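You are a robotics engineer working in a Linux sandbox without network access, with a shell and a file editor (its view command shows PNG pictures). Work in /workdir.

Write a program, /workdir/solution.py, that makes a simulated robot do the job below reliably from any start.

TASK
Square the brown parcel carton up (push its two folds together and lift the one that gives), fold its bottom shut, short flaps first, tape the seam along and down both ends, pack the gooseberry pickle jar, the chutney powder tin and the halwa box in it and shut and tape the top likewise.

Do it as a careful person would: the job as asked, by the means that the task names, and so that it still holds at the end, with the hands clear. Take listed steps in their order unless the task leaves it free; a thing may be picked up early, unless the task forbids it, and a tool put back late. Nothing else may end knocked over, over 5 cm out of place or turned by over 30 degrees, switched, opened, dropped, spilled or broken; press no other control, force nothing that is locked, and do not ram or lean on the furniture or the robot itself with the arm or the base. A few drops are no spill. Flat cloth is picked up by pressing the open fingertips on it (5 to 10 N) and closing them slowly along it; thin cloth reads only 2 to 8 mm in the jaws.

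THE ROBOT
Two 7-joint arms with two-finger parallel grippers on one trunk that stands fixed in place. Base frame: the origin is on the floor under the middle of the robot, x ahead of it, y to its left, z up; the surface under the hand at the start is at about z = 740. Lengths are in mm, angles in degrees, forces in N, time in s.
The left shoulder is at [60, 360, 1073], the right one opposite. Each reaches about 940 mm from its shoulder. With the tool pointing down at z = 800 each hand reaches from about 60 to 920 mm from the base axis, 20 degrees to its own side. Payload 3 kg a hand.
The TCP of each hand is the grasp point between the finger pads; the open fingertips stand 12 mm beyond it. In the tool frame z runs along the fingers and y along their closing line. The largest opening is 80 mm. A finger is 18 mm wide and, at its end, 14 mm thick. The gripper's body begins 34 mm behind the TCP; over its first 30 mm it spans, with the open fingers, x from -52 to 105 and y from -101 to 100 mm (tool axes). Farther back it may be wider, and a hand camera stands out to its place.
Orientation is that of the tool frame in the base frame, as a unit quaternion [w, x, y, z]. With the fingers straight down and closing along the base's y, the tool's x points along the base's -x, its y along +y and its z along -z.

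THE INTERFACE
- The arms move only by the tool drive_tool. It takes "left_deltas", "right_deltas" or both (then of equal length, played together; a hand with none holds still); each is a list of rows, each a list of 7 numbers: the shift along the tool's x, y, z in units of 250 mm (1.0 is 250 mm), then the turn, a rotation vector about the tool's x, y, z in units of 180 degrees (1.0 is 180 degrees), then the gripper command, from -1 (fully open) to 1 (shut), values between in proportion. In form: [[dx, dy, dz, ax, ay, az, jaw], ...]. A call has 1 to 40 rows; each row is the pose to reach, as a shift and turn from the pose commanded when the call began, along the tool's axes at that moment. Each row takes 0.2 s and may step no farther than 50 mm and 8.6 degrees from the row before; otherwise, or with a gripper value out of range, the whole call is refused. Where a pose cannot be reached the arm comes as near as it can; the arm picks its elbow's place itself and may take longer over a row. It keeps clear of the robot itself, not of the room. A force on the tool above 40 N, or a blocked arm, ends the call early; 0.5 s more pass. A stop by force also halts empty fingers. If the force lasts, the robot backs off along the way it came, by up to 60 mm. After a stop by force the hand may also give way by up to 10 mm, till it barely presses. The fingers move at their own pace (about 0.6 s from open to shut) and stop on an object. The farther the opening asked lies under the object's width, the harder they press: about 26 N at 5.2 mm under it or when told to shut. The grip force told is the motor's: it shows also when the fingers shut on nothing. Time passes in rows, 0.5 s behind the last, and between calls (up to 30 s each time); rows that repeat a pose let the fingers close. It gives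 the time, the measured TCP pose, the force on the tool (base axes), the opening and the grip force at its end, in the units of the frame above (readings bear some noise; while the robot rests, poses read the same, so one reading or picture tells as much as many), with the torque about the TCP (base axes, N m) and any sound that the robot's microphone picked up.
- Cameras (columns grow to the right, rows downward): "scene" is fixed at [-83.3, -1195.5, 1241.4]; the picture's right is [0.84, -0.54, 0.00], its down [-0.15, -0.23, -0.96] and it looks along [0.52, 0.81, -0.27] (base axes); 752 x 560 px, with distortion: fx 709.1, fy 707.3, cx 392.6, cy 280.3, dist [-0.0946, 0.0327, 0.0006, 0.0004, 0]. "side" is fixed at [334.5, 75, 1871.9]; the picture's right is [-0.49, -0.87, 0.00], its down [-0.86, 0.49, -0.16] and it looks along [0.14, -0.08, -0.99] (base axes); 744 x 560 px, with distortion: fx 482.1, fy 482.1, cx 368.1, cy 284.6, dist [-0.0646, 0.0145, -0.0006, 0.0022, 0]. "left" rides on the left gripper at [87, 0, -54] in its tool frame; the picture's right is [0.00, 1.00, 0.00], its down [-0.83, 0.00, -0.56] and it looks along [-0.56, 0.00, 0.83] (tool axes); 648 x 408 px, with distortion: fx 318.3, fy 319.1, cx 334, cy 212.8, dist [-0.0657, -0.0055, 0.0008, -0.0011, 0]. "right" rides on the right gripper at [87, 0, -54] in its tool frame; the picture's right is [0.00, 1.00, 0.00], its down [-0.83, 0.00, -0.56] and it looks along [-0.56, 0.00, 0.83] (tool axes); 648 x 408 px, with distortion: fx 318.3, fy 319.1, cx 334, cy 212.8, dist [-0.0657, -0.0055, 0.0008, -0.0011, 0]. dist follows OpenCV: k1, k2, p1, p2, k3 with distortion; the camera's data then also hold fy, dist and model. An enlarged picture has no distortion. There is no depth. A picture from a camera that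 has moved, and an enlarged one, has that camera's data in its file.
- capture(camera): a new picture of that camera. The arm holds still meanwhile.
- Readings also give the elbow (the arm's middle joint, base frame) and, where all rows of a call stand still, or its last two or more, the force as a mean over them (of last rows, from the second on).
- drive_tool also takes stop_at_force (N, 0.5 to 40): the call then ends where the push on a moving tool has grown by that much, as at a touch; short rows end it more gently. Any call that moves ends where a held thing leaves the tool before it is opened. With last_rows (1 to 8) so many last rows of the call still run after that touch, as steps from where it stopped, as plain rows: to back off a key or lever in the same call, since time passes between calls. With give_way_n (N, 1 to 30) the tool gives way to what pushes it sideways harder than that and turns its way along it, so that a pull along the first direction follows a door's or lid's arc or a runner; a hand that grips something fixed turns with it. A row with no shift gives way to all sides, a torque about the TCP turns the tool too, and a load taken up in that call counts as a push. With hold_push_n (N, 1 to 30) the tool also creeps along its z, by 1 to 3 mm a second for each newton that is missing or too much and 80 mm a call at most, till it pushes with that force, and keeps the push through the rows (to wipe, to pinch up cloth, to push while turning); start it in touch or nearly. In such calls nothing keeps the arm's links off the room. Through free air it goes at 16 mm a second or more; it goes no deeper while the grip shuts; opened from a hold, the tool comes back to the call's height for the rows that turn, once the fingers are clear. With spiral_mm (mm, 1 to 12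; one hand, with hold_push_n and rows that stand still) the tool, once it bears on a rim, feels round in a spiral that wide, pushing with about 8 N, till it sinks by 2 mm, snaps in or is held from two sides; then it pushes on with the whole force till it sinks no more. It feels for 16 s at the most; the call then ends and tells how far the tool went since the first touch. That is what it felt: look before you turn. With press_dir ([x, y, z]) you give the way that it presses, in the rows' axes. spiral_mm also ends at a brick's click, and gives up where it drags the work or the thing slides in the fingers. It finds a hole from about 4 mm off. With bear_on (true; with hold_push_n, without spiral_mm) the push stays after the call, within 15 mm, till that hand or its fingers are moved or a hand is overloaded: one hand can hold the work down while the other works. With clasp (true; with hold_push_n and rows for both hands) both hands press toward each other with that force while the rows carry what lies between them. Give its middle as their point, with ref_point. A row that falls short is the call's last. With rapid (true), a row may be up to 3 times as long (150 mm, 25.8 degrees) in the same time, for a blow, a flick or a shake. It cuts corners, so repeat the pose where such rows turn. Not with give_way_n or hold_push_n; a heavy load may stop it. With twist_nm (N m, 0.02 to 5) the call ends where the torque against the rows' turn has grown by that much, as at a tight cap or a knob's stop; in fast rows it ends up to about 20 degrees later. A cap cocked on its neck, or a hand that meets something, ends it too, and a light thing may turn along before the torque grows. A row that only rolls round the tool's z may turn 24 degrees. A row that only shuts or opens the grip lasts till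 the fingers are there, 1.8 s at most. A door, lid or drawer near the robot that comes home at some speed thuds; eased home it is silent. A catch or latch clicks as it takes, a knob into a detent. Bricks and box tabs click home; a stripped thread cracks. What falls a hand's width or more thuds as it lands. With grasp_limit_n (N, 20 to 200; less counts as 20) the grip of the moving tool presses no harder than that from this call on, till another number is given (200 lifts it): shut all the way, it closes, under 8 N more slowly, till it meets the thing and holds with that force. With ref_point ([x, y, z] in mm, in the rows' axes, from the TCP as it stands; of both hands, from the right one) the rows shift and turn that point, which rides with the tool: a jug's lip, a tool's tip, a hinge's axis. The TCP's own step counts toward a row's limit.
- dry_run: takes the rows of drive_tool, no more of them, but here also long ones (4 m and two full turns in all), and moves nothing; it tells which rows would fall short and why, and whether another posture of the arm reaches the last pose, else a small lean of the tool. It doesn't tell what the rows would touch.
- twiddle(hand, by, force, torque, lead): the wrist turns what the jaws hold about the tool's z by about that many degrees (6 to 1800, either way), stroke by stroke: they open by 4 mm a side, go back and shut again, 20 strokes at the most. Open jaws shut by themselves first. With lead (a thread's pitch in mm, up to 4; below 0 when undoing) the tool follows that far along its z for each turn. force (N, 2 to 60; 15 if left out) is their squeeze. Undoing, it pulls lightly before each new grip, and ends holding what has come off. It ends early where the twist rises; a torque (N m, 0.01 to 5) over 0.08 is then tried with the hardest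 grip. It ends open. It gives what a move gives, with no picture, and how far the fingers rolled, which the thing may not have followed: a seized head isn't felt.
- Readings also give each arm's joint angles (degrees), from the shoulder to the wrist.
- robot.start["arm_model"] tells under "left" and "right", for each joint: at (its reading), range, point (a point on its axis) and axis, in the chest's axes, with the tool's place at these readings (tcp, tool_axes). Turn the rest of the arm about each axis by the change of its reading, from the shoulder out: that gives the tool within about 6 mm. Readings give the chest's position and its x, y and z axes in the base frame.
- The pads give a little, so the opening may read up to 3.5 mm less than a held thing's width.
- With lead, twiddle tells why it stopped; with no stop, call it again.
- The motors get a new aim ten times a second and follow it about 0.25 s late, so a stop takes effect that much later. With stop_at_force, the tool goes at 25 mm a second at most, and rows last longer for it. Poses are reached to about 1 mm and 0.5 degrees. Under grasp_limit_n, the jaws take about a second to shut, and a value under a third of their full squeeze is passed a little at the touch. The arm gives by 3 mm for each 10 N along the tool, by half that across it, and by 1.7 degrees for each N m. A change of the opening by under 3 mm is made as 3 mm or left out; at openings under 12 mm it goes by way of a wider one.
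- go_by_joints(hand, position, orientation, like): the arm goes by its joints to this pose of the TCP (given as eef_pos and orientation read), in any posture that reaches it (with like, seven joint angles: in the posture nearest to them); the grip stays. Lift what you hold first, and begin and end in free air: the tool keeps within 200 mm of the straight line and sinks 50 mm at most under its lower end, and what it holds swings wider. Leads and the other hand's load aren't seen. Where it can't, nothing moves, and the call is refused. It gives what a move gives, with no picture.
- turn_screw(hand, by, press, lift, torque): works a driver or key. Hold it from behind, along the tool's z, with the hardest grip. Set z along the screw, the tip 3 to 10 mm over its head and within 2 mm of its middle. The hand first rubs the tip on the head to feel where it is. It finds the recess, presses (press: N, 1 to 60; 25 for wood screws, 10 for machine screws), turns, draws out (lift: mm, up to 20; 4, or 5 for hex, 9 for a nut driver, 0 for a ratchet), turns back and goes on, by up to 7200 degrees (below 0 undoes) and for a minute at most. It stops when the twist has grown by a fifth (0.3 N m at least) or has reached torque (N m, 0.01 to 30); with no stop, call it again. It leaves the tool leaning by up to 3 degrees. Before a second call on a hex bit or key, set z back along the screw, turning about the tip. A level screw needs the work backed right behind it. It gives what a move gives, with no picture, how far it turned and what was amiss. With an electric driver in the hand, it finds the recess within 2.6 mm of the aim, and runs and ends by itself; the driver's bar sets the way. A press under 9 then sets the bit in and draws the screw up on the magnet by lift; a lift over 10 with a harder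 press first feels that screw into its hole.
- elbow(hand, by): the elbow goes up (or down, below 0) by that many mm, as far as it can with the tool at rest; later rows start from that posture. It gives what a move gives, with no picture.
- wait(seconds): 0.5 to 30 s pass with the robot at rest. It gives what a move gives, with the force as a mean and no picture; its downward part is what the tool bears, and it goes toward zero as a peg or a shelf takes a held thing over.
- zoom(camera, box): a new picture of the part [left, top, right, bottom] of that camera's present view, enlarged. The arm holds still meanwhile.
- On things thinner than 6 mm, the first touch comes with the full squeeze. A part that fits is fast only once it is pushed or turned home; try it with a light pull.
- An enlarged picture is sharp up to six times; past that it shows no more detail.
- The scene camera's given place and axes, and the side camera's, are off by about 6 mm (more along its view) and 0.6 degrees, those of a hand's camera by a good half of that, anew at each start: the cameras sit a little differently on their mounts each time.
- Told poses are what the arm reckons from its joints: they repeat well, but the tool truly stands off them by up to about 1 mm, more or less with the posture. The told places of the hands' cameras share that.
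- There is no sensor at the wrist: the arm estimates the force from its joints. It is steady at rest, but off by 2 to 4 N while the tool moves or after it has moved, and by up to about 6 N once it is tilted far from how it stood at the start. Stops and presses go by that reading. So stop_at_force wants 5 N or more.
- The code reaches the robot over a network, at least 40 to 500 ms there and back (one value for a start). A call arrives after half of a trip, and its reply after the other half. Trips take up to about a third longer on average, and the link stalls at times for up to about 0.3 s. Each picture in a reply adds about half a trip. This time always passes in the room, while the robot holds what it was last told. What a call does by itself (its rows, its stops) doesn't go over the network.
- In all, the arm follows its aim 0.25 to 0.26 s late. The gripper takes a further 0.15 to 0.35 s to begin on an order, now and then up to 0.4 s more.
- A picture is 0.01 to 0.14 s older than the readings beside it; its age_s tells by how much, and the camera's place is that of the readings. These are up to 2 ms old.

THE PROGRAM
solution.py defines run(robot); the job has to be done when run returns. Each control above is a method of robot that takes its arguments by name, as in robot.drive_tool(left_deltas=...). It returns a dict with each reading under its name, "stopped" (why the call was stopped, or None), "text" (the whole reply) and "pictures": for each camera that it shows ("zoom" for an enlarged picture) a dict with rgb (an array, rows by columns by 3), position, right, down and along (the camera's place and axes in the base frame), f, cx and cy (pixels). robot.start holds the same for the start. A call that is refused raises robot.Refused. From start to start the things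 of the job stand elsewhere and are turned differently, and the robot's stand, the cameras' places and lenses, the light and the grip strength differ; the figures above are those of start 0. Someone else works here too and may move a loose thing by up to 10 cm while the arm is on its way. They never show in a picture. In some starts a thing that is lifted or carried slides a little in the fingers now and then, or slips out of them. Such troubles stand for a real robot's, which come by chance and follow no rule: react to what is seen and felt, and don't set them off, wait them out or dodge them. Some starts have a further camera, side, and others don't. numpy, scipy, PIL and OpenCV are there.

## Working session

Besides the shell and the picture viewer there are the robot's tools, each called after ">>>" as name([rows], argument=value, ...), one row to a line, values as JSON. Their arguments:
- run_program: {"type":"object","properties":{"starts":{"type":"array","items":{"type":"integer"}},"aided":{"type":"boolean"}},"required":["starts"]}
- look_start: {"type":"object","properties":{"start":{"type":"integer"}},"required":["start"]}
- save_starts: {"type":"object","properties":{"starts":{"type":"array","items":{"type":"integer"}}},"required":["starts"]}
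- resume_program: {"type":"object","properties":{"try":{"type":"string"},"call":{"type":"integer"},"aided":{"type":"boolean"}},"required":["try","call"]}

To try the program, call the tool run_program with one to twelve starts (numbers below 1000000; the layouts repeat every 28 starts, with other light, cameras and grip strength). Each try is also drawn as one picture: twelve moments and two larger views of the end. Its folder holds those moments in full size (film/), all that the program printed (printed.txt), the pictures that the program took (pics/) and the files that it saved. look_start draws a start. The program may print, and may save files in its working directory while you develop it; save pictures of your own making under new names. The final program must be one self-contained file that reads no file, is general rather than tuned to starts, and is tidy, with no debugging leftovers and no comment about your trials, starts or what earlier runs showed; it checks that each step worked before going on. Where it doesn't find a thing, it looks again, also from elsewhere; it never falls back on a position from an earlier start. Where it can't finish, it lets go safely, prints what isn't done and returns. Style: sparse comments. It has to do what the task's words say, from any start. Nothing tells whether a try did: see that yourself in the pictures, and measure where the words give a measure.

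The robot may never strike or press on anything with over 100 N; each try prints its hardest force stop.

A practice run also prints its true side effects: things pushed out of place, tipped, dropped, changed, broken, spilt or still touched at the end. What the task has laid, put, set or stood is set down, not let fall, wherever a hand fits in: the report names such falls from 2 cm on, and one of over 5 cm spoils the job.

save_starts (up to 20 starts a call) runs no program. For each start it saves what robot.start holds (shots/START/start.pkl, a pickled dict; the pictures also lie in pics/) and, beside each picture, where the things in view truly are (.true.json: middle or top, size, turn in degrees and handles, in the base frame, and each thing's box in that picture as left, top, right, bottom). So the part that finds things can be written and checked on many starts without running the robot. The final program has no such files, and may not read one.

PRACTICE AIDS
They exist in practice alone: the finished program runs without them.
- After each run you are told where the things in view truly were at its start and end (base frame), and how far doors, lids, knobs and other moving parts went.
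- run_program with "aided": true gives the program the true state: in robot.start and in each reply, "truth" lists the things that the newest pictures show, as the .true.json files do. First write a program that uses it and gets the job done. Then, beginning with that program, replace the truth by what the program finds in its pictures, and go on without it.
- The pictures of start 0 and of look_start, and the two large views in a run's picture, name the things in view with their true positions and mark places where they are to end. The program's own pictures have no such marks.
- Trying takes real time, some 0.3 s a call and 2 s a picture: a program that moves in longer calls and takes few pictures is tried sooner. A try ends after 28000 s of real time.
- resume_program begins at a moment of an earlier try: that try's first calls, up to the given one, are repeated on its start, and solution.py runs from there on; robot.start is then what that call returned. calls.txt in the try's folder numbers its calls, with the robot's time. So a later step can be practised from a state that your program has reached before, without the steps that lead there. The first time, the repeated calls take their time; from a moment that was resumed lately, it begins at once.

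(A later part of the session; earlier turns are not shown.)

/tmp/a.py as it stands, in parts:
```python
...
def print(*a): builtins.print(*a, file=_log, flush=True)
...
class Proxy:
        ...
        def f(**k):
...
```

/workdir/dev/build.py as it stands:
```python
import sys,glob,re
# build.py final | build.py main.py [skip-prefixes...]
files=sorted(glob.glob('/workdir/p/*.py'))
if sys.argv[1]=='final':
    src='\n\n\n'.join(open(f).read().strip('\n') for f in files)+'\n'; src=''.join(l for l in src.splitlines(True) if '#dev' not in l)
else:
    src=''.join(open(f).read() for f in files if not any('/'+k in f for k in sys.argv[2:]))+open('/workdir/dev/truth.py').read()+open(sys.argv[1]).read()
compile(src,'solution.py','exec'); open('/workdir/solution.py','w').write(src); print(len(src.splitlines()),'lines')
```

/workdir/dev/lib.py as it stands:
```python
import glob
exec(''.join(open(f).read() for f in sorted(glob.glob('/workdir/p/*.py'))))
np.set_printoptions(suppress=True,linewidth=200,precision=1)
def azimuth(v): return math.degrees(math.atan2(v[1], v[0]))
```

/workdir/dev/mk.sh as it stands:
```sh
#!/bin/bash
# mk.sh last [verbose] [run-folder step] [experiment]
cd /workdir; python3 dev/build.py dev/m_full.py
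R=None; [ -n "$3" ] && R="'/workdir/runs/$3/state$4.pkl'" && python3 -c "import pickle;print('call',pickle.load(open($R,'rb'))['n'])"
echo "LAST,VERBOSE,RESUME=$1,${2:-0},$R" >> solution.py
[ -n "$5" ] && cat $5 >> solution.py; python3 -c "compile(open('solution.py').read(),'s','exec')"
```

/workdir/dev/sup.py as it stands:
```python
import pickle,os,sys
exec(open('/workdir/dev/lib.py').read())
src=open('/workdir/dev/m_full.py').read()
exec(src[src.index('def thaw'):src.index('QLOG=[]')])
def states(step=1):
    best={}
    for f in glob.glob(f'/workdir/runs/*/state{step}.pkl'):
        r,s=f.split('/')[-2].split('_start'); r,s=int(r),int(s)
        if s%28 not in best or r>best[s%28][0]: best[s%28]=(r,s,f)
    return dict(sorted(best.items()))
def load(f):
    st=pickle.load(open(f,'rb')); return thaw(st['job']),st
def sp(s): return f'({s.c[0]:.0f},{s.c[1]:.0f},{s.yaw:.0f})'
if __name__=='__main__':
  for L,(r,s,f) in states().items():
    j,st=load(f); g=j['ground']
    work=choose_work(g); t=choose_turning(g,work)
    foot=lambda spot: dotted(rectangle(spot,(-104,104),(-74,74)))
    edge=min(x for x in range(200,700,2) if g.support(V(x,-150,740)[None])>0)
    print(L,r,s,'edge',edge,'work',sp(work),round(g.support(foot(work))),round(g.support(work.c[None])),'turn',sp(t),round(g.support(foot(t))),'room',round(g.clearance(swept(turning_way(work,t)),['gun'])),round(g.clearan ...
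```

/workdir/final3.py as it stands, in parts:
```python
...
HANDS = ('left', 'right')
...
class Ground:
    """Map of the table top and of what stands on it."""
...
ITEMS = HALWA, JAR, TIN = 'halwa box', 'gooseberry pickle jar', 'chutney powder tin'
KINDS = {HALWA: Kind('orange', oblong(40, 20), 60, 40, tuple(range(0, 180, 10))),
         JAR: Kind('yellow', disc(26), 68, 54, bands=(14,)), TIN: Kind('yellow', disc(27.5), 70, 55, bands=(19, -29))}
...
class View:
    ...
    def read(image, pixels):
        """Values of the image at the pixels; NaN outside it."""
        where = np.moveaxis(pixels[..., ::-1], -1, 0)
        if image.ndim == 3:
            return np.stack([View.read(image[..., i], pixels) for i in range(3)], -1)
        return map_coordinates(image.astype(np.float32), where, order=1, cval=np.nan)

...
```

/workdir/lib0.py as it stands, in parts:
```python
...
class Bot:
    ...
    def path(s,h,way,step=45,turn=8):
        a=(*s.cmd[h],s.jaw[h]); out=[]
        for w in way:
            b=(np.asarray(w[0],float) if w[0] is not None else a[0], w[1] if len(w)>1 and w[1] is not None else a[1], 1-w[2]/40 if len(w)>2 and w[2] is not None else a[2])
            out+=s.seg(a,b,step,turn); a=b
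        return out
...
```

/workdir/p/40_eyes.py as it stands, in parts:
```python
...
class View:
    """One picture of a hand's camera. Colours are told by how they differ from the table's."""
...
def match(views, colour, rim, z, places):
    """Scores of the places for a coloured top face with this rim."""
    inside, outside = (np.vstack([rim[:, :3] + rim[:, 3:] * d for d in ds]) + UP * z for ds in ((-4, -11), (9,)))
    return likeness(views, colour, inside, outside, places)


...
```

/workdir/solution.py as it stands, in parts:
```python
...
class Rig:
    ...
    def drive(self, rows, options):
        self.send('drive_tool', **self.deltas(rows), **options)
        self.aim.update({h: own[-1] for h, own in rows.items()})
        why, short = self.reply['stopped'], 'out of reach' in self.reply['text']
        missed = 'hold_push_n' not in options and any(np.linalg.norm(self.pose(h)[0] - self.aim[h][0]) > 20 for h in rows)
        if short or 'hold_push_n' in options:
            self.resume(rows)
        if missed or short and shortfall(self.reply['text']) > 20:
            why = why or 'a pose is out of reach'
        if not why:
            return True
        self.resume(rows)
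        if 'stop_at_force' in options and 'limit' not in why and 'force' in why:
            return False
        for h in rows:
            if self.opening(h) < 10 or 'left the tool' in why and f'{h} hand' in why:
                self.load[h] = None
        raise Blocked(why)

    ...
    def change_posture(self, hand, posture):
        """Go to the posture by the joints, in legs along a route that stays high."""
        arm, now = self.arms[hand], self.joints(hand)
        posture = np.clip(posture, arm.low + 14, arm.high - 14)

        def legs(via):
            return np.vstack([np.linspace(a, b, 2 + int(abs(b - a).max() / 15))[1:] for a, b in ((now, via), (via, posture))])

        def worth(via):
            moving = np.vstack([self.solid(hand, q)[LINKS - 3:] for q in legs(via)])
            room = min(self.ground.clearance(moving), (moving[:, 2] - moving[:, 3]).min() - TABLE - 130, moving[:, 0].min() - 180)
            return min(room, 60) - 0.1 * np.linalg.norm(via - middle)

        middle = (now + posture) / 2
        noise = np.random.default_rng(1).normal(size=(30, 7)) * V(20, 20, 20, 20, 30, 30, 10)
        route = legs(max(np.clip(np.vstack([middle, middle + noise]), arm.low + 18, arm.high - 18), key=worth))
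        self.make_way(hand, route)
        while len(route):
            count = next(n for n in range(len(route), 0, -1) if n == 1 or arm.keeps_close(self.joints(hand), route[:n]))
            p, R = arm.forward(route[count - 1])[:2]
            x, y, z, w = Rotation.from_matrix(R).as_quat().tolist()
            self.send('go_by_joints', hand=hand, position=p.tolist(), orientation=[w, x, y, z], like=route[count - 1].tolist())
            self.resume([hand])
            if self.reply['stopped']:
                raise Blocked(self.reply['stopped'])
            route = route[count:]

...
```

View /tmp/a.png

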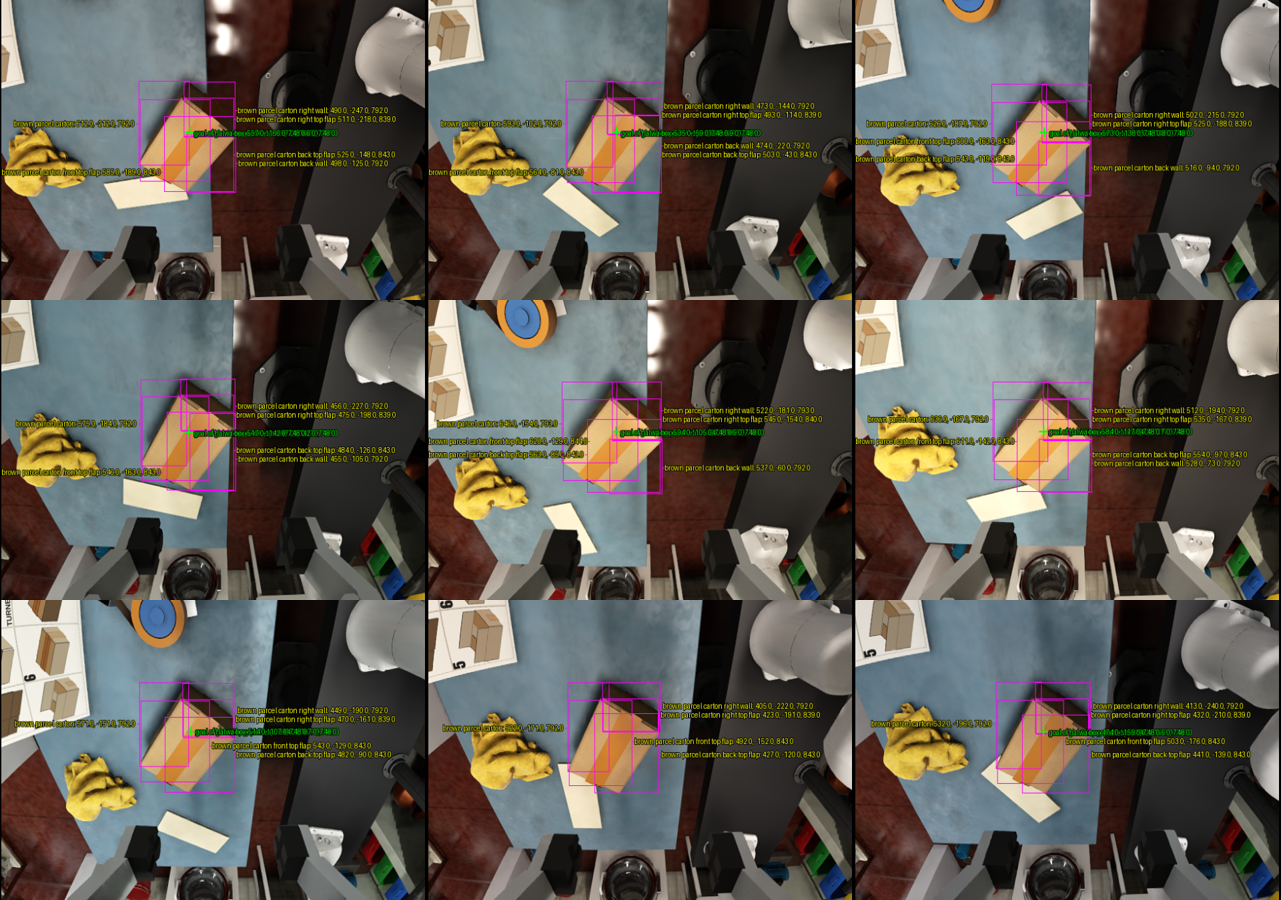

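View /workdir/runs/128_start147/film.png

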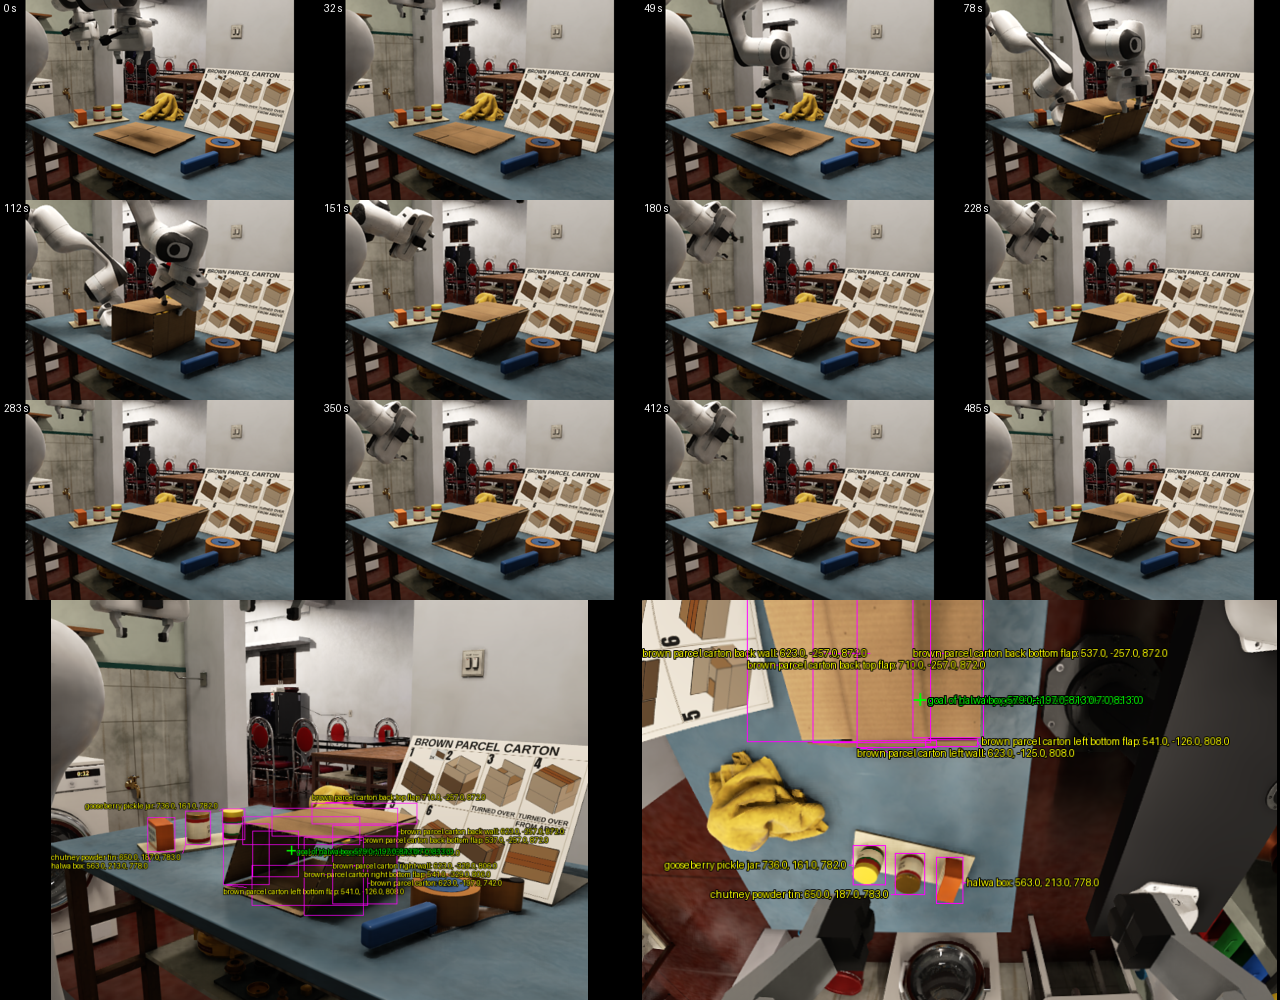

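```bash
cd /workdir; dev/mk.sh 3 0; echo "NOTES=0; TRIES=2; import warnings; warnings.simplefilter('ignore')" >> solution.py; awk '$2>180 && $2<420' runs/128_start141/calls.txt | tr '\n' ';' | sed 's/ s / /g; s/drive_tool/dr/g; s/capture/cap/g; s/go_by_joints/gbj/g; s/dry_run/dry/g'; ls runs/128_start141/film
```

```text
2140 lines
69 180.3 dr;70 183.6 dr;71 185.4 dr;72 186.6 dr;73 188.9 dr;74 192.0 dr;75 192.2 dry;76 198.8 dr;77 200.0 wait;78 200.1 cap;79 200.4 cap;80 201.5 dry;81 205.2 dr;82 213.9 dr;83 221.8 dr;84 222.0 dry;85 224.9 dr;86 226.1 wait;87 226.2 cap;88 226.5 cap;89 227.6 dry;90 231.3 dr;91 232.5 wait;92 232.7 cap;93 234.4 dr;94 237.3 dr;95 241.0 dr;96 245.1 dr;97 251.5 gbj;98 253.5 gbj;99 256.6 gbj;100 256.9 dry;101 259.1 dr;102 260.3 wait;103 260.4 cap;104 269.8 dr;105 273.6 dr;106 277.7 dr;107 278.6 dr;108 279.9 dr;109 280.9 dr;110 282.2 dr;111 283.3 dr;112 284.6 dr;113 286.3 dr;114 288.5 dr;115 291.2 dr;116 299.9 dr;117 305.4 dr;118 307.7 dr;119 308.8 dr;120 310.0 dr;121 311.9 dr;122 314.0 dr;123 317.8 dr;124 320.1 dr;125 320.3 dry;126 323.8 dr;127 326.7 dr;128 329.0 dr;129 330.9 dr;130 331.1 dry;131 336.5 dr;132 337.7 wait;133 337.9 cap;134 338.1 cap;135 339.1 dry;136 341.4 dr;137 342.5 wait;138 342.7 cap;139 343.0 cap;140 343.3 dry;141 346.7 dr;142 347.8 wait;143 348.0 cap;144 348.3 dry;145 350.4 dr;146 351.6 wait;147 351.8 cap;148 353.4 dr;149 356.3 dr;150 360.3 dr;151 364.4 dr;152 364.6 dry;153 365.9 dr;154 368.8 dr;155 370.5 dr;156 374.0 dr;157 374.2 dry;158 377.5 dr;159 378.6 wait;160 378.8 cap;161 379.1 cap;162 380.0 dry;163 383.7 dr;164 384.8 wait;165 385.0 cap;166 385.3 dry;167 388.6 dr;168 389.8 wait;169 389.9 cap;170 390.2 cap;171 391.2 dry;172 398.9 dr;173 407.6 dr;174 415.0 dr;175 415.2 dry;00_0s.png
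01_28s.png
02_55s.png
03_102s.png
04_136s.png
05_180s.png
06_234s.png
07_300s.png
08_377s.png
09_520s.png
10_643s.png
11_781s.png
```

>>> run_program(starts=[147], aided=true)

```text
start 147: the program ran to its end; ended at 185 s after 84 calls; force stops 0; side effects: none; picture: runs/129_start147/film.png
truly, at the start (base frame, mm): brown parcel carton middle [638.0, -57.0, 742.0], turned -89.0 degrees; gooseberry pickle jar middle [736.0, 161.0, 782.0], turned 73.0 degrees; brown parcel carton inside top [593.0, -57.0, 813.0], turned -89.0 degrees; chutney powder tin middle [650.0, 187.0, 783.0], turned 73.0 degrees; halwa box middle [563.0, 213.0, 778.0], turned 73.0 degrees; brown parcel carton back bottom flap middle [553.0, -198.0, 751.0], turned to 0.0 degrees (shut 90.0, open 0.0); brown parcel carton right bottom flap middle [558.0, -228.0, 744.0], turned to -0.0 degrees (shut 90.0, open 0.0); brown parcel carton back wall middle [640.0, -197.0, 751.0], turned to 178.0 degrees (shut 90.0, open 0.0); brown parcel carton front bottom flap middle [551.0, -58.0, 742.0], turned to 0.0 degrees (shut 90.0, open 0.0); brown parcel carton left bottom flap middle [555.0, -28.0, 748.0], turned to 0.0 degrees (shut 90.0, open 0.0); brown parcel carton right wall middle [640.0, -227.0, 744.0], turned to 2.0 degrees (shut 90.0, open 0.0); brown parcel carton left wall middle [637.0, -27.0, 748.0], turned to 2.0 degrees (shut 90.0, open 0.0); brown parcel carton back top flap middle [726.0, -195.0, 751.0], turned to 0.0 degrees (shut 90.0, open 0.0); brown parcel carton right top flap middle [722.0, -226.0, 744.0], turned to -0.0 degrees (shut 90.0, open 0.0); food board middle [650.0, 187.0, 744.0], turned 73.0 degrees; brown parcel carton front top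 flap middle [724.0, -56.0, 742.0], turned to 0.0 degrees (shut 90.0, open 0.0)
truly, at the end (base frame, mm): brown parcel carton middle [622.0, -205.0, 742.0], turned -89.0 degrees; gooseberry pickle jar middle [736.0, 161.0, 782.0], turned 73.0 degrees; brown parcel carton inside top [578.0, -206.0, 813.0], turned -89.0 degrees; chutney powder tin middle [650.0, 187.0, 783.0], turned 73.0 degrees; halwa box middle [563.0, 213.0, 778.0], turned 73.0 degrees; brown parcel carton back bottom flap middle [537.0, -267.0, 872.0], turned to 0.0 degrees (shut 90.0, open 0.0); brown parcel carton back wall middle [623.0, -266.0, 872.0], turned to 115.8 degrees (shut 90.0, open 0.0); brown parcel carton back top flap middle [709.0, -264.0, 872.0], turned to 0.0 degrees (shut 90.0, open 0.0); brown parcel carton left bottom flap middle [539.0, -135.0, 808.0], turned to 0.0 degrees (shut 90.0, open 0.0); brown parcel carton right bottom flap middle [541.0, -338.0, 806.0], turned to -0.0 degrees (shut 90.0, open 0.0); brown parcel carton left wall middle [621.0, -134.0, 808.0], turned to 64.2 degrees (shut 90.0, open 0.0); brown parcel carton right wall middle [624.0, -337.0, 806.0], turned to 64.2 degrees (shut 90.0, open 0.0)
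truly, parts that move: brown parcel carton back bottom flap turns from 90 (shut) to 0 (open) degrees: 0 at the start, 0 to 0 on the way, 0 at the end; brown parcel carton right bottom flap turns from 90 (shut) to 0 (open) degrees: -0 at the start, -0 to -0 on the way, -0 at the end; brown parcel carton back wall turns from 90 (shut) to 0 (open) degrees: 178 at the start, 86 to 178 on the way, 115.8 at the end; brown parcel carton front bottom flap turns from 90 (shut) to 0 (open) degrees: 0 at the start, 0 to 0 on the way, 0 at the end; brown parcel carton left bottom flap turns from 90 (shut) to 0 (open) degrees: 0 at the start, 0 to 0 on the way, 0 at the end; brown parcel carton right wall turns from 90 (shut) to 0 (open) degrees: 2 at the start, 2 to 94 on the way, 64.2 at the end; brown parcel carton left wall turns from 90 (shut) to 0 (open) degrees: 2 at the start, 2 to 94 on the way, 64.2 at the end; brown parcel carton back top flap turns from 90 (shut) to 0 (open) degrees: 0 at the start, 0 to 0 on the way, 0 at the end
```

```bash
cd /workdir; cut -c1-330 runs/129_start147/log.txt | sed -n '/work/,$p' | head -40; grep -A8 "== 3" runs/111_start119/log.txt | cut -c1-250; grep "fit" runs/111_start119/log.txt | head -6 | cut -c1-150; python3 -c "
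from PIL import Image
import glob
fs=sorted(glob.glob('runs/128_start141/pics/*.png'))
print([f.split('/')[-1][:-4] for f in fs])"; awk '$2>=415 && $2<660' runs/128_start141/calls.txt | tr '\n' ';' | sed 's/ s / /g; s/drive_tool/dr/g; s/capture/cap/g; s/go_by_joints/gbj/g; s/dry_run/dry/g'
```

```text
  work (590.0,-40.0,226.0)
== 1 push the carton open #17 t23 real26
   #21 t38 drive  10 L[-1.6  1.4 -2.3] 80 R[-1.8 -2.1  0.7] 80  stopped in row 10 (right hand): the force on the tool changed by as much as was asked; the
  #28 fit (620.2,-68.2,270.2) th2 ly s-1/-0 l5/0 q1.00 from(1.8,-0.2,-0.2)
  #37 fit (619.6,-128.9,270.7) th36 ly s1/-0 l5/1 q0.99 from(-0.7,0.8,-0.4) err(-2.4,-1.6,0.3) true th35 ly bb=0 bt=0 lb=0 rb=-0
== 2 square the carton #37 t87 real98
  #47 fit (621.6,-203.0,271.0) th65 ly s1/-0 l5/1 q0.98 from(0.9,-1.2,-0.3) err(-1.8,-0.4,0.3) true th64 ly bb=0 bt=0 lb=0 rb=-0
== 3 stand the carton on its top #47 t127 real142
   #49 t133 go_by left 0 L[-1.7  1.3 -0.9] 50 R[-1.7 -0.2 -1. ] 56   q[ 42.  -6.  10. 132. -75.  41.  18.]
   #51 t136 go_by left 0 L[-3.9 -1.  -1.6] 50 R[-1.6  0.7  0. ] 56   q[ 22.  -6.  28. 132. -74.  39.  17.]
   #53 t138 go_by left 0 L[-3.6  0.7 -2.1] 50 R[-3.   0.6 -0.2] 56   q[  2.  -8.  47. 133. -71.  37.  16.]
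   #55 t143 go_by left 0 L[-2.5  0.2 -2. ] 50 R[-2.5 -0.9  0. ] 56   q[ 97.  -8. -44. 132. -80.  46.  20.]
   #57 t146 go_by left 0 L[-4.  -0.4 -1.3] 50 R[-1.9 -0.2 -1.6] 56   q[ 62.  -6. -10. 132. -77.  43.  19.]
Interrupted: no posture suits the work
  #65 fit (581.6,-81.1,240.3) th53 up s-15/-2 l-25/-3 q0.26 from(-39.9,-13.1,-14.3) err(-124.2,-39.1,-30.4) true th64 ly bb=0 bt=0 lb=0 rb=-0
  #65 fit (621.1,-201.9,270.9) th66 ly s1/-0 l4/1 q0.90 from(1.1,0.5,0.1) err(-3.0,-0.9,0.3) true th64 ly bb=0 bt=0 lb=0 rb=-0
   #68 t162 go_by left 0 L[-2.9  0.8 -1.8] 64 R[-0.8 -1.1  0.4] 70   q[ 32.  -6.  19. 133. -75.  40.  18.]
   #70 t165 go_by left 0 L[-3.5 -0.2 -2.4] 64 R[-1.1 -0.5 -2.1] 70   q[ 17.  -7.  33. 133. -73.  39.  18.]
   #72 t168 go_by left 0 L[-2.4 -0.3 -1.2] 64 R[-2.2 -1.2 -1.4] 70   q[  0.  -9.  49. 133. -70.  36.  17.]
   #74 t172 go_by left 0 L[-4.4  1.  -2. ] 64 R[-2.1 -1.1 -1.6] 70   q[ 96.  -8. -43. 132. -80.  47.  20.]
   #76 t175 go_by left 0 L[-3.7 -0.3 -1.5] 64 R[-1.8 -1.5 -1.6] 70   q[ 84.  -7. -32. 132. -79.  45.  19.]
Interrupted: no posture suits the work
  #84 fit (583.2,-81.8,241.5) th55 up s-14/-2 l-23/1 q0.25 from(-40.0,-14.0,-15.5) err(-123.5,-37.5,-29.2) true th64 ly bb=0 bt=0 lb=0 rb=-0
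  #84 fit (621.4,-201.5,271.0) th65 ly s1/-0 l4/2 q0.91 from(0.4,-0.3,-0.1) err(-3.4,-0.6,0.4) true th64 ly bb=0 bt=0 lb=0 rb=-0
Traceback (most recent call last):
  File "solution.py", line 2103, in run
    print(f'== {i} {name} #{px.n} t{px.t:.0f} real{time.time()-t0:.0f}'); job.perform(step,test)
                                                                          ~~~~~~~~~~~^^^^^^^^^^^
  File "solution.py", line 1617, in perform
    raise Failed(f'it did not work in {TRIES} tries')
<run_path>.Failed: it did not work in 2 tries

== end #84 t184 real192
== 3 stand the carton on its top #47 t118 real163
  #56 fit (521.2,-110.1,234.8) th65 up s-1/-1 l-2/-1 q0.95 from(0.6,-1.0,-0.4) err(-0.5,1.7,0.5) true th66 up bb=-1 fb=0 lb=0 rb=-0
== 4 fold the short bottom flaps #56 t139 real190
   #60 t152 drive  8 L[1.7 0.5 3.1] 64 R[-4.3 -5.3  1.6] 64  stopped in row 5 (left hand): the force on the tool changed by as much as was asked; the c
  #68 fit (520.5,-108.8,234.6) th84 up s59/55 l-2/-4 q0.96 from(0.7,1.3,0.1) err(-1.3,0.9,0.6) true th86 up bb=-3 fb=-1 lb=54 rb=53
== 5 fold the long bottom flaps #68 t166 real222
   #69 dry left hand would fall short: row 16, 17, 18 (row 16: the arm would meet the other arm; short by 24.0 mm and 0.0 degrees; another posture of the arm reaches the last pose)
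   #70 t171 go_by left 0 L[ 0.6 -1.8 -3. ] 64 R[-0.5 -0.9 -0.7] 64   q[ 18.  -9.  14. 127.   3.  56.  -5.]
   #71 t174 go_by right 0 L[ 0.5 -1.1 -1.6] 64 R[ 0.  -1.5 -1.7] 64   q[ -31.    6.   30.  109.   19.   99. -148.]
  #12 fit (638.2,-56.3,270.7) th2 ly s0/0 l0/0 q1.00 from(3.8,3.7,-0.7)
  #17 fit (637.7,-55.9,270.7) th2 ly s1/2 l2/0 q1.00 from(0.4,0.5,0.0)
  #28 fit (619.2,-68.1,270.4) th2 ly s2/3 l3/0 q1.00 from(1.9,0.7,-0.4)
  #37 fit (619.0,-130.8,270.9) th35 ly s1/2 l2/2 q0.99 from(-2.7,0.7,-0.5) err(-0.1,0.2,-0.1) true th35 ly bb=0 bt=0 lb=0 rb=-0
  #47 fit (619.9,-207.6,270.7) th65 ly s0/-0 l2/1 q0.99 from(-1.8,0.2,0.2) err(-0.2,0.3,0.0) true th65 ly bb=0 bt=0 lb=0 lt=0 rb=-0
  #56 fit (521.2,-110.1,234.8) th65 up s-1/-1 l-2/-1 q0.95 from(0.6,-1.0,-0.4) err(-0.5,1.7,0.5) true th66 up bb=-1 fb=0 lb=0 rb=-0
['000_left', '000_right', '000_scene', '000_side', '003_left', '004_right', '008_left', '009_right', '012_left', '013_right', '019_left', '020_right', '034_left', '035_right', '048_left', '049_right', '062_left', '063_right', '073_left', '074_right', '087_left', '088_right', '101_left', '102_right', '112_left', '113_right', '117_right', '130_left', '165_left', '166_right', '170_left', '171_right', '175_right', '179_right', '194_left', '195_right', '199_right', '203_left', '204_right', '214_left', '215_right', '224_left', '225_right', '233_left', '234_right', '239_left', '242_left', '251_left', '252_right', '257_left', '260_left', '271_left', '272_right', '276_left', '279_left', '290_left', '291_right', '295_left', '298_left', '309_left', '310_right', '320_left', '321_right', '331_left', '332_right', '336_right', '348_left', '380_left', '381_right', '385_left', '386_right', '390_right', '394_left', '395_right']
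174 415.0 dr;175 415.2 dry;176 422.3 dr;177 423.4 wait;178 423.6 cap;179 423.9 cap;180 424.5 dry;181 428.0 dr;182 439.2 dr;183 440.5 dr;184 440.6 dry;185 443.3 dr;186 444.5 wait;187 444.7 cap;188 444.9 cap;189 445.9 dry;190 449.2 dr;191 458.1 dr;192 459.1 dr;193 459.3 dry;194 461.9 dr;195 463.1 wait;196 463.3 cap;197 463.5 cap;198 464.5 dry;199 468.8 dr;200 470.0 wait;201 470.1 cap;202 471.3 dr;203 472.5 wait;204 472.6 cap;205 473.2 dry;206 475.9 dr;207 478.1 dr;208 480.8 dr;209 482.5 dr;210 482.6 dry;211 485.9 dr;212 487.1 wait;213 487.3 cap;214 487.5 cap;215 488.5 dry;216 492.6 dr;217 493.8 wait;218 493.9 cap;219 495.1 dr;220 496.3 wait;221 496.4 cap;222 497.0 dry;223 499.5 dr;224 503.1 dr;225 509.4 dr;226 513.1 dr;227 516.3 dr;228 516.5 dry;229 519.1 dr;230 520.3 wait;231 520.5 cap;232 520.8 cap;233 521.8 dry;234 526.6 dr;235 527.8 wait;236 527.9 cap;237 529.9 dr;238 531.0 wait;239 531.2 cap;240 532.0 dry;241 538.3 dr;242 542.7 dr;243 547.8 dr;244 551.5 dr;245 556.0 dr;246 556.2 dry;247 558.9 dr;248 560.0 wait;249 560.2 cap;250 560.5 cap;251 561.4 dry;252 565.6 dr;253 566.8 wait;254 567.0 cap;255 568.2 dr;256 569.3 wait;257 569.5 cap;258 570.2 dry;259 573.3 dr;260 576.9 dr;261 581.8 dr;262 585.5 dr;263 590.0 dr;264 590.2 dry;265 595.1 dr;266 596.2 wait;267 596.4 cap;268 596.7 cap;269 597.6 dry;270 604.7 dr;271 607.9 dr;272 610.1 dr;273 612.8 dr;274 613.0 dry;275 619.5 dr;276 620.7 wait;277 620.8 cap;278 621.1 cap;279 622.0 dry;280 625.6 dr;281 634.3 dr;282 643.0 dr;283 647.6 dr;284 647.8 dry;285 650.7 dr;286 651.9 wait;287 652.0 cap;288 652.3 cap;289 653.1 dry;290 656.8 dr;291 657.9 wait;292 658.1 cap;
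```

```bash
cd /workdir; cat > dev/map.py <<'EOF'
exec(open('/workdir/dev/sup.py').read().split("if __name__")[0])
from PIL import Image
def draw(g):
    im=np.zeros((*Ground.SHAPE,3),np.uint8); im[g.table<0]=(70,110,150)
    for k,c in (('low',(200,200,200)),('tall',(255,160,0)),('high',(255,0,0)),('gun',(0,0,255)),*((n,(0,255,0)) for n in ITEMS)):
        if k in g.things: im[g.things[k][1]<=0]=c
    return im[::-1,::-1]
if __name__=='__main__':
    ims=[draw(load(f'/workdir/runs/{r}/state1.pkl')[0]['ground']) for r in sys.argv[1:]]
    top=np.hstack(ims); top=cv2.resize(top,None,fx=1.6,fy=1.6,interpolation=cv2.INTER_NEAREST)
    d='/workdir/runs/129_start147/pics/'
    ps=np.vstack([np.hstack([np.array(Image.open(d+n+'.png').convert('RGB').resize((426,268))) for n in row]) for row in (('003_left','008_left','012_left'),('004_right','009_right','013_right'))])
    Image.fromarray(np.vstack([top[:,:1278],ps])).save('/tmp/a.png')
EOF
python3 dev/map.py 129_start147 111_start119; python3 -c "
from PIL import Image
d='runs/128_start141/pics/'
n=['239_left','242_left','251_left','257_left','260_left','271_left']
im=Image.new('RGB',(432*3,272*2))
for i,k in enumerate(n): im.paste(Image.open(d+k+'.png').resize((432,272)),(432*(i%3),272*(i//3)))
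im.save('/tmp/b.png')"
```

```text
Traceback (most recent call last):
  File "/workdir/dev/map.py", line 12, in <module>
    ps=np.vstack([np.hstack([np.array(Image.open(d+n+'.png').convert('RGB').resize((426,268))) for n in row]) for row in (('003_left','008_left','012_left'),('004_right','009_right','013_right'))])
                                      ~~~~~~~~~~^^^^^^^^^^^^
FileNotFoundError: [Errno 2] No such file or directory: '/workdir/runs/129_start147/pics/012_left.png'
```

View /tmp/a.png

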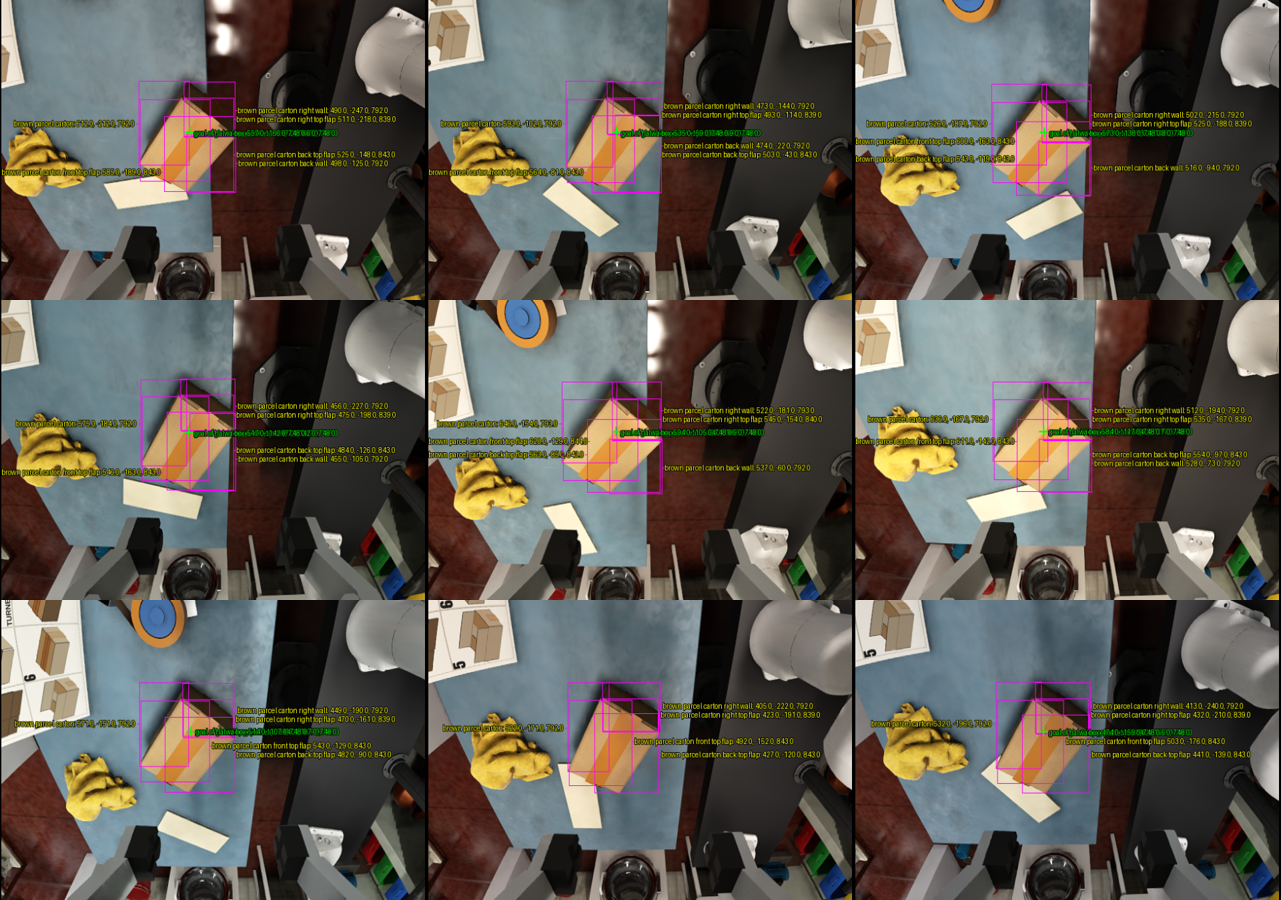

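View /tmp/b.png

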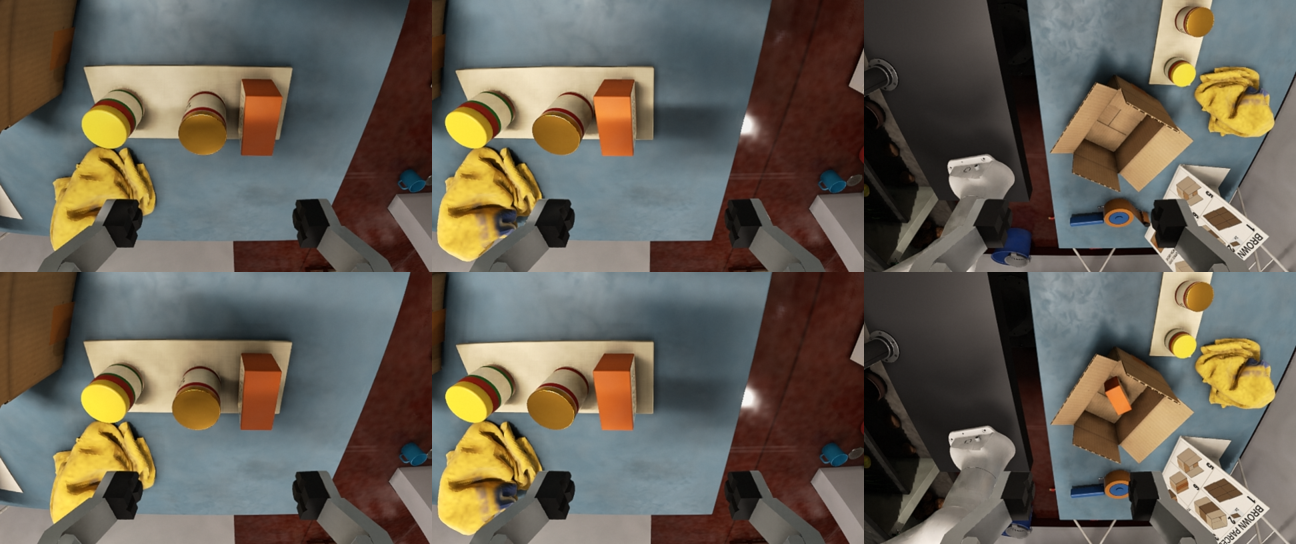

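```bash
cd /workdir; ls runs/129_start147/pics/*.png | head -11 | xargs -n1 basename | tr '\n' ' '; python3 - <<'EOF'
s=open('/workdir/dev/map.py').read()
s=s.replace("""for row in (('003_left','008_left','012_left'),('004_right','009_right','013_right'))""","""for row in [[os.path.basename(f)[:-4] for f in sorted(glob.glob(d+f'*{h}.png'))[1:4]] for h in HANDS]""")
open('/workdir/dev/map.py','w').write(s)
EOF
python3 dev/map.py 129_start147 111_start119; cat > dev/tin.py <<'EOF'
exec(open('/workdir/dev/sup.py').read().split("if __name__")[0])
import json
from PIL import Image
d='/workdir/runs/128_start141/pics/'
for f in sorted(glob.glob(d+'*_left.png'))[1:32]:
    p=json.load(open(f[:-4]+'.json')); p['rgb']=np.array(Image.open(f).convert('RGB')); v=View('left',p,np.zeros(6))
    places=np.array([(x,y,0) for x in range(570,630,3) for y in range(60,160,3)],float)
    sc=match([v],'yellow',KINDS[TIN].rim,78,places); print(os.path.basename(f)[:3],places[sc.argmax()][:2],round(sc.max(),2),end=' | ')
EOF
export OMP_NUM_THREADS=1; python3 dev/tin.py; sed -n 322,373p p/40_eyes.py
```

```text
000_left.png 000_right.png 000_scene.png 000_side.png 003_left.png 004_right.png 008_left.png 009_right.png 013_left.png 014_right.png 019_left.png 003 [588.  96.] 0.95 | 008 [576.  72.] 0.42 | 012 [570.  60.] 0.0 | 019 [570.  60.] 0.0 | 034 [570.  60.] 0.0 | 048 [570.  60.] 0.0 | 062 [570.  60.] 0.0 | 073 [588.  81.] 0.41 | 087 [591.  96.] 0.98 | 101 [591.  96.] 0.99 | 112 [591.  96.] 0.99 | 130 [570.  60.] 0.0 | 165 [591.  96.] 0.98 | 170 [594.  96.] 0.65 | 194 [591.  96.] 1.0 | 203 [591.  96.] 0.96 | 214 [597. 120.] 1.0 | 224 [597. 120.] 0.98 | 233 [597. 120.] 0.96 | 239 [600. 117.] 0.96 | 242 [597. 123.] 0.95 | 251 [597. 114.] 0.99 | 257 [597. 114.] 0.99 | 260 [597. 117.] 1.0 | 271 [597.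 108.] 0.99 | 276 [597.  99.] 0.86 | 279 [597. 102.] 1.0 | 290 [597. 108.] 0.97 | 295 [597. 102.] 1.0 | 298 [597. 108.] 0.99 | 309 [570.  60.] 0.0 |         return Hold(*state)

    @staticmethod
    def item(views, name, about, reach, others, least):
        """The upright item near the spot about, or None; others are the spots of items that are not meant."""
        kind = KINDS[name]
        places = apart_from(others, places_about(about, reach, 5, kind.yaws))
        scores = match(views, kind.colour, kind.rim, kind.height + 6, places)
        if name == HALWA and scores.max() < 0.75:  # glare bleaches its top to the colour of card
            scores = np.maximum(scores, match(views, 'card', kind.rim, kind.height + 6, places) - 0.25)
        best = np.argmax(scores - 0.15 / reach * np.linalg.norm(places[:, :2] - about.c[:2], axis=1))
        alike = (scores > scores[best] - 0.06) & (abs(places - places[best]) < V(25, 25, 1)).all(1)
        spot = trace(views, kind.rim, Spot(*places[alike].mean(0)), kind.height + 6)[0]
        beside = set_out(kind.rim[:, :3] + 6 * kind.rim[:, 3:], V(*spot.c[:2], spot.yaw)[None])[0]
        on_table = np.nan_to_num([view.share('table', beside) for view in views]).max(0).mean()
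        top = kind.height + BOARD * (on_table < 0.45)
        spot, agreeing = trace(views, kind.rim, spot, top)
        print('item', name[:5], scores[best].round(2), round(agreeing, 2), on_table.round(2))  #dev
        return Item(spot, top) if scores[best] > least and agreeing > 0.5 else None

    @staticmethod
    def fallen_box(views, about, reach):
        """The halwa box on its face, told by the stripes on either side of its label; or None."""
        stripes, label = (np.array([(s, n, 42) for s in rows for n in range(-32, 33, 8)]) for rows in ((-25, 25), (-12, 0, 12)))
        places = places_about(about, reach, 4, range(0, 180, 10))
        scores = sum(likeness(views, colour, stripes, label, places) for colour in ('orange', 'warm')) / 2
        spot, agreeing = trace(views, oblong(30, 40), Spot(*places[scores.argmax()]), 42)
        print('box', scores.max().round(2), round(agreeing, 2))  #dev
        return Item(spot, 48, True) if scores.max() > 0.62 and agreeing > 0.4 else None

    @staticmethod
    def fallen_item(views, name, about, reach, others):
        """The item on its side, or None. The jar and the tin are told by their red bands, their label and their lid."""
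        def scores(places):
            bands = likeness(views, 'red', hoops(kind.bands), hoops((-12, 0)), places)
            likely = bands > 0.5 * bands.max()
            lid = likeness(views, 'yellow', hoops([kind.height / 2 - 5]), hoops([kind.height / 2 + 14]), places[likely])
            bands[likely] *= 0.5 + 0.5 * lid
            return bands * likely

        kind = KINDS[name]
        if name == HALWA:
            return Eyes.fallen_box(views, about, reach)
        places = apart_from(others, places_about(about, reach, 4, range(0, 360, 15)))
        spot = Spot(*places[scores(places).argmax()])
        places = places_about(spot, 14, 1.4, spot.yaw + np.arange(-18, 19, 3))
        rated = scores(places)
        print('fallen', name[:5], rated.max().round(2))  #dev
        return Item(Spot(*places[rated > rated.max() - 0.06].mean(0)), 62, True) if rated.max() > (0.55 if reach < 200 else 0.4) else None

    @staticmethod
    def inside(views, name, spot):
```

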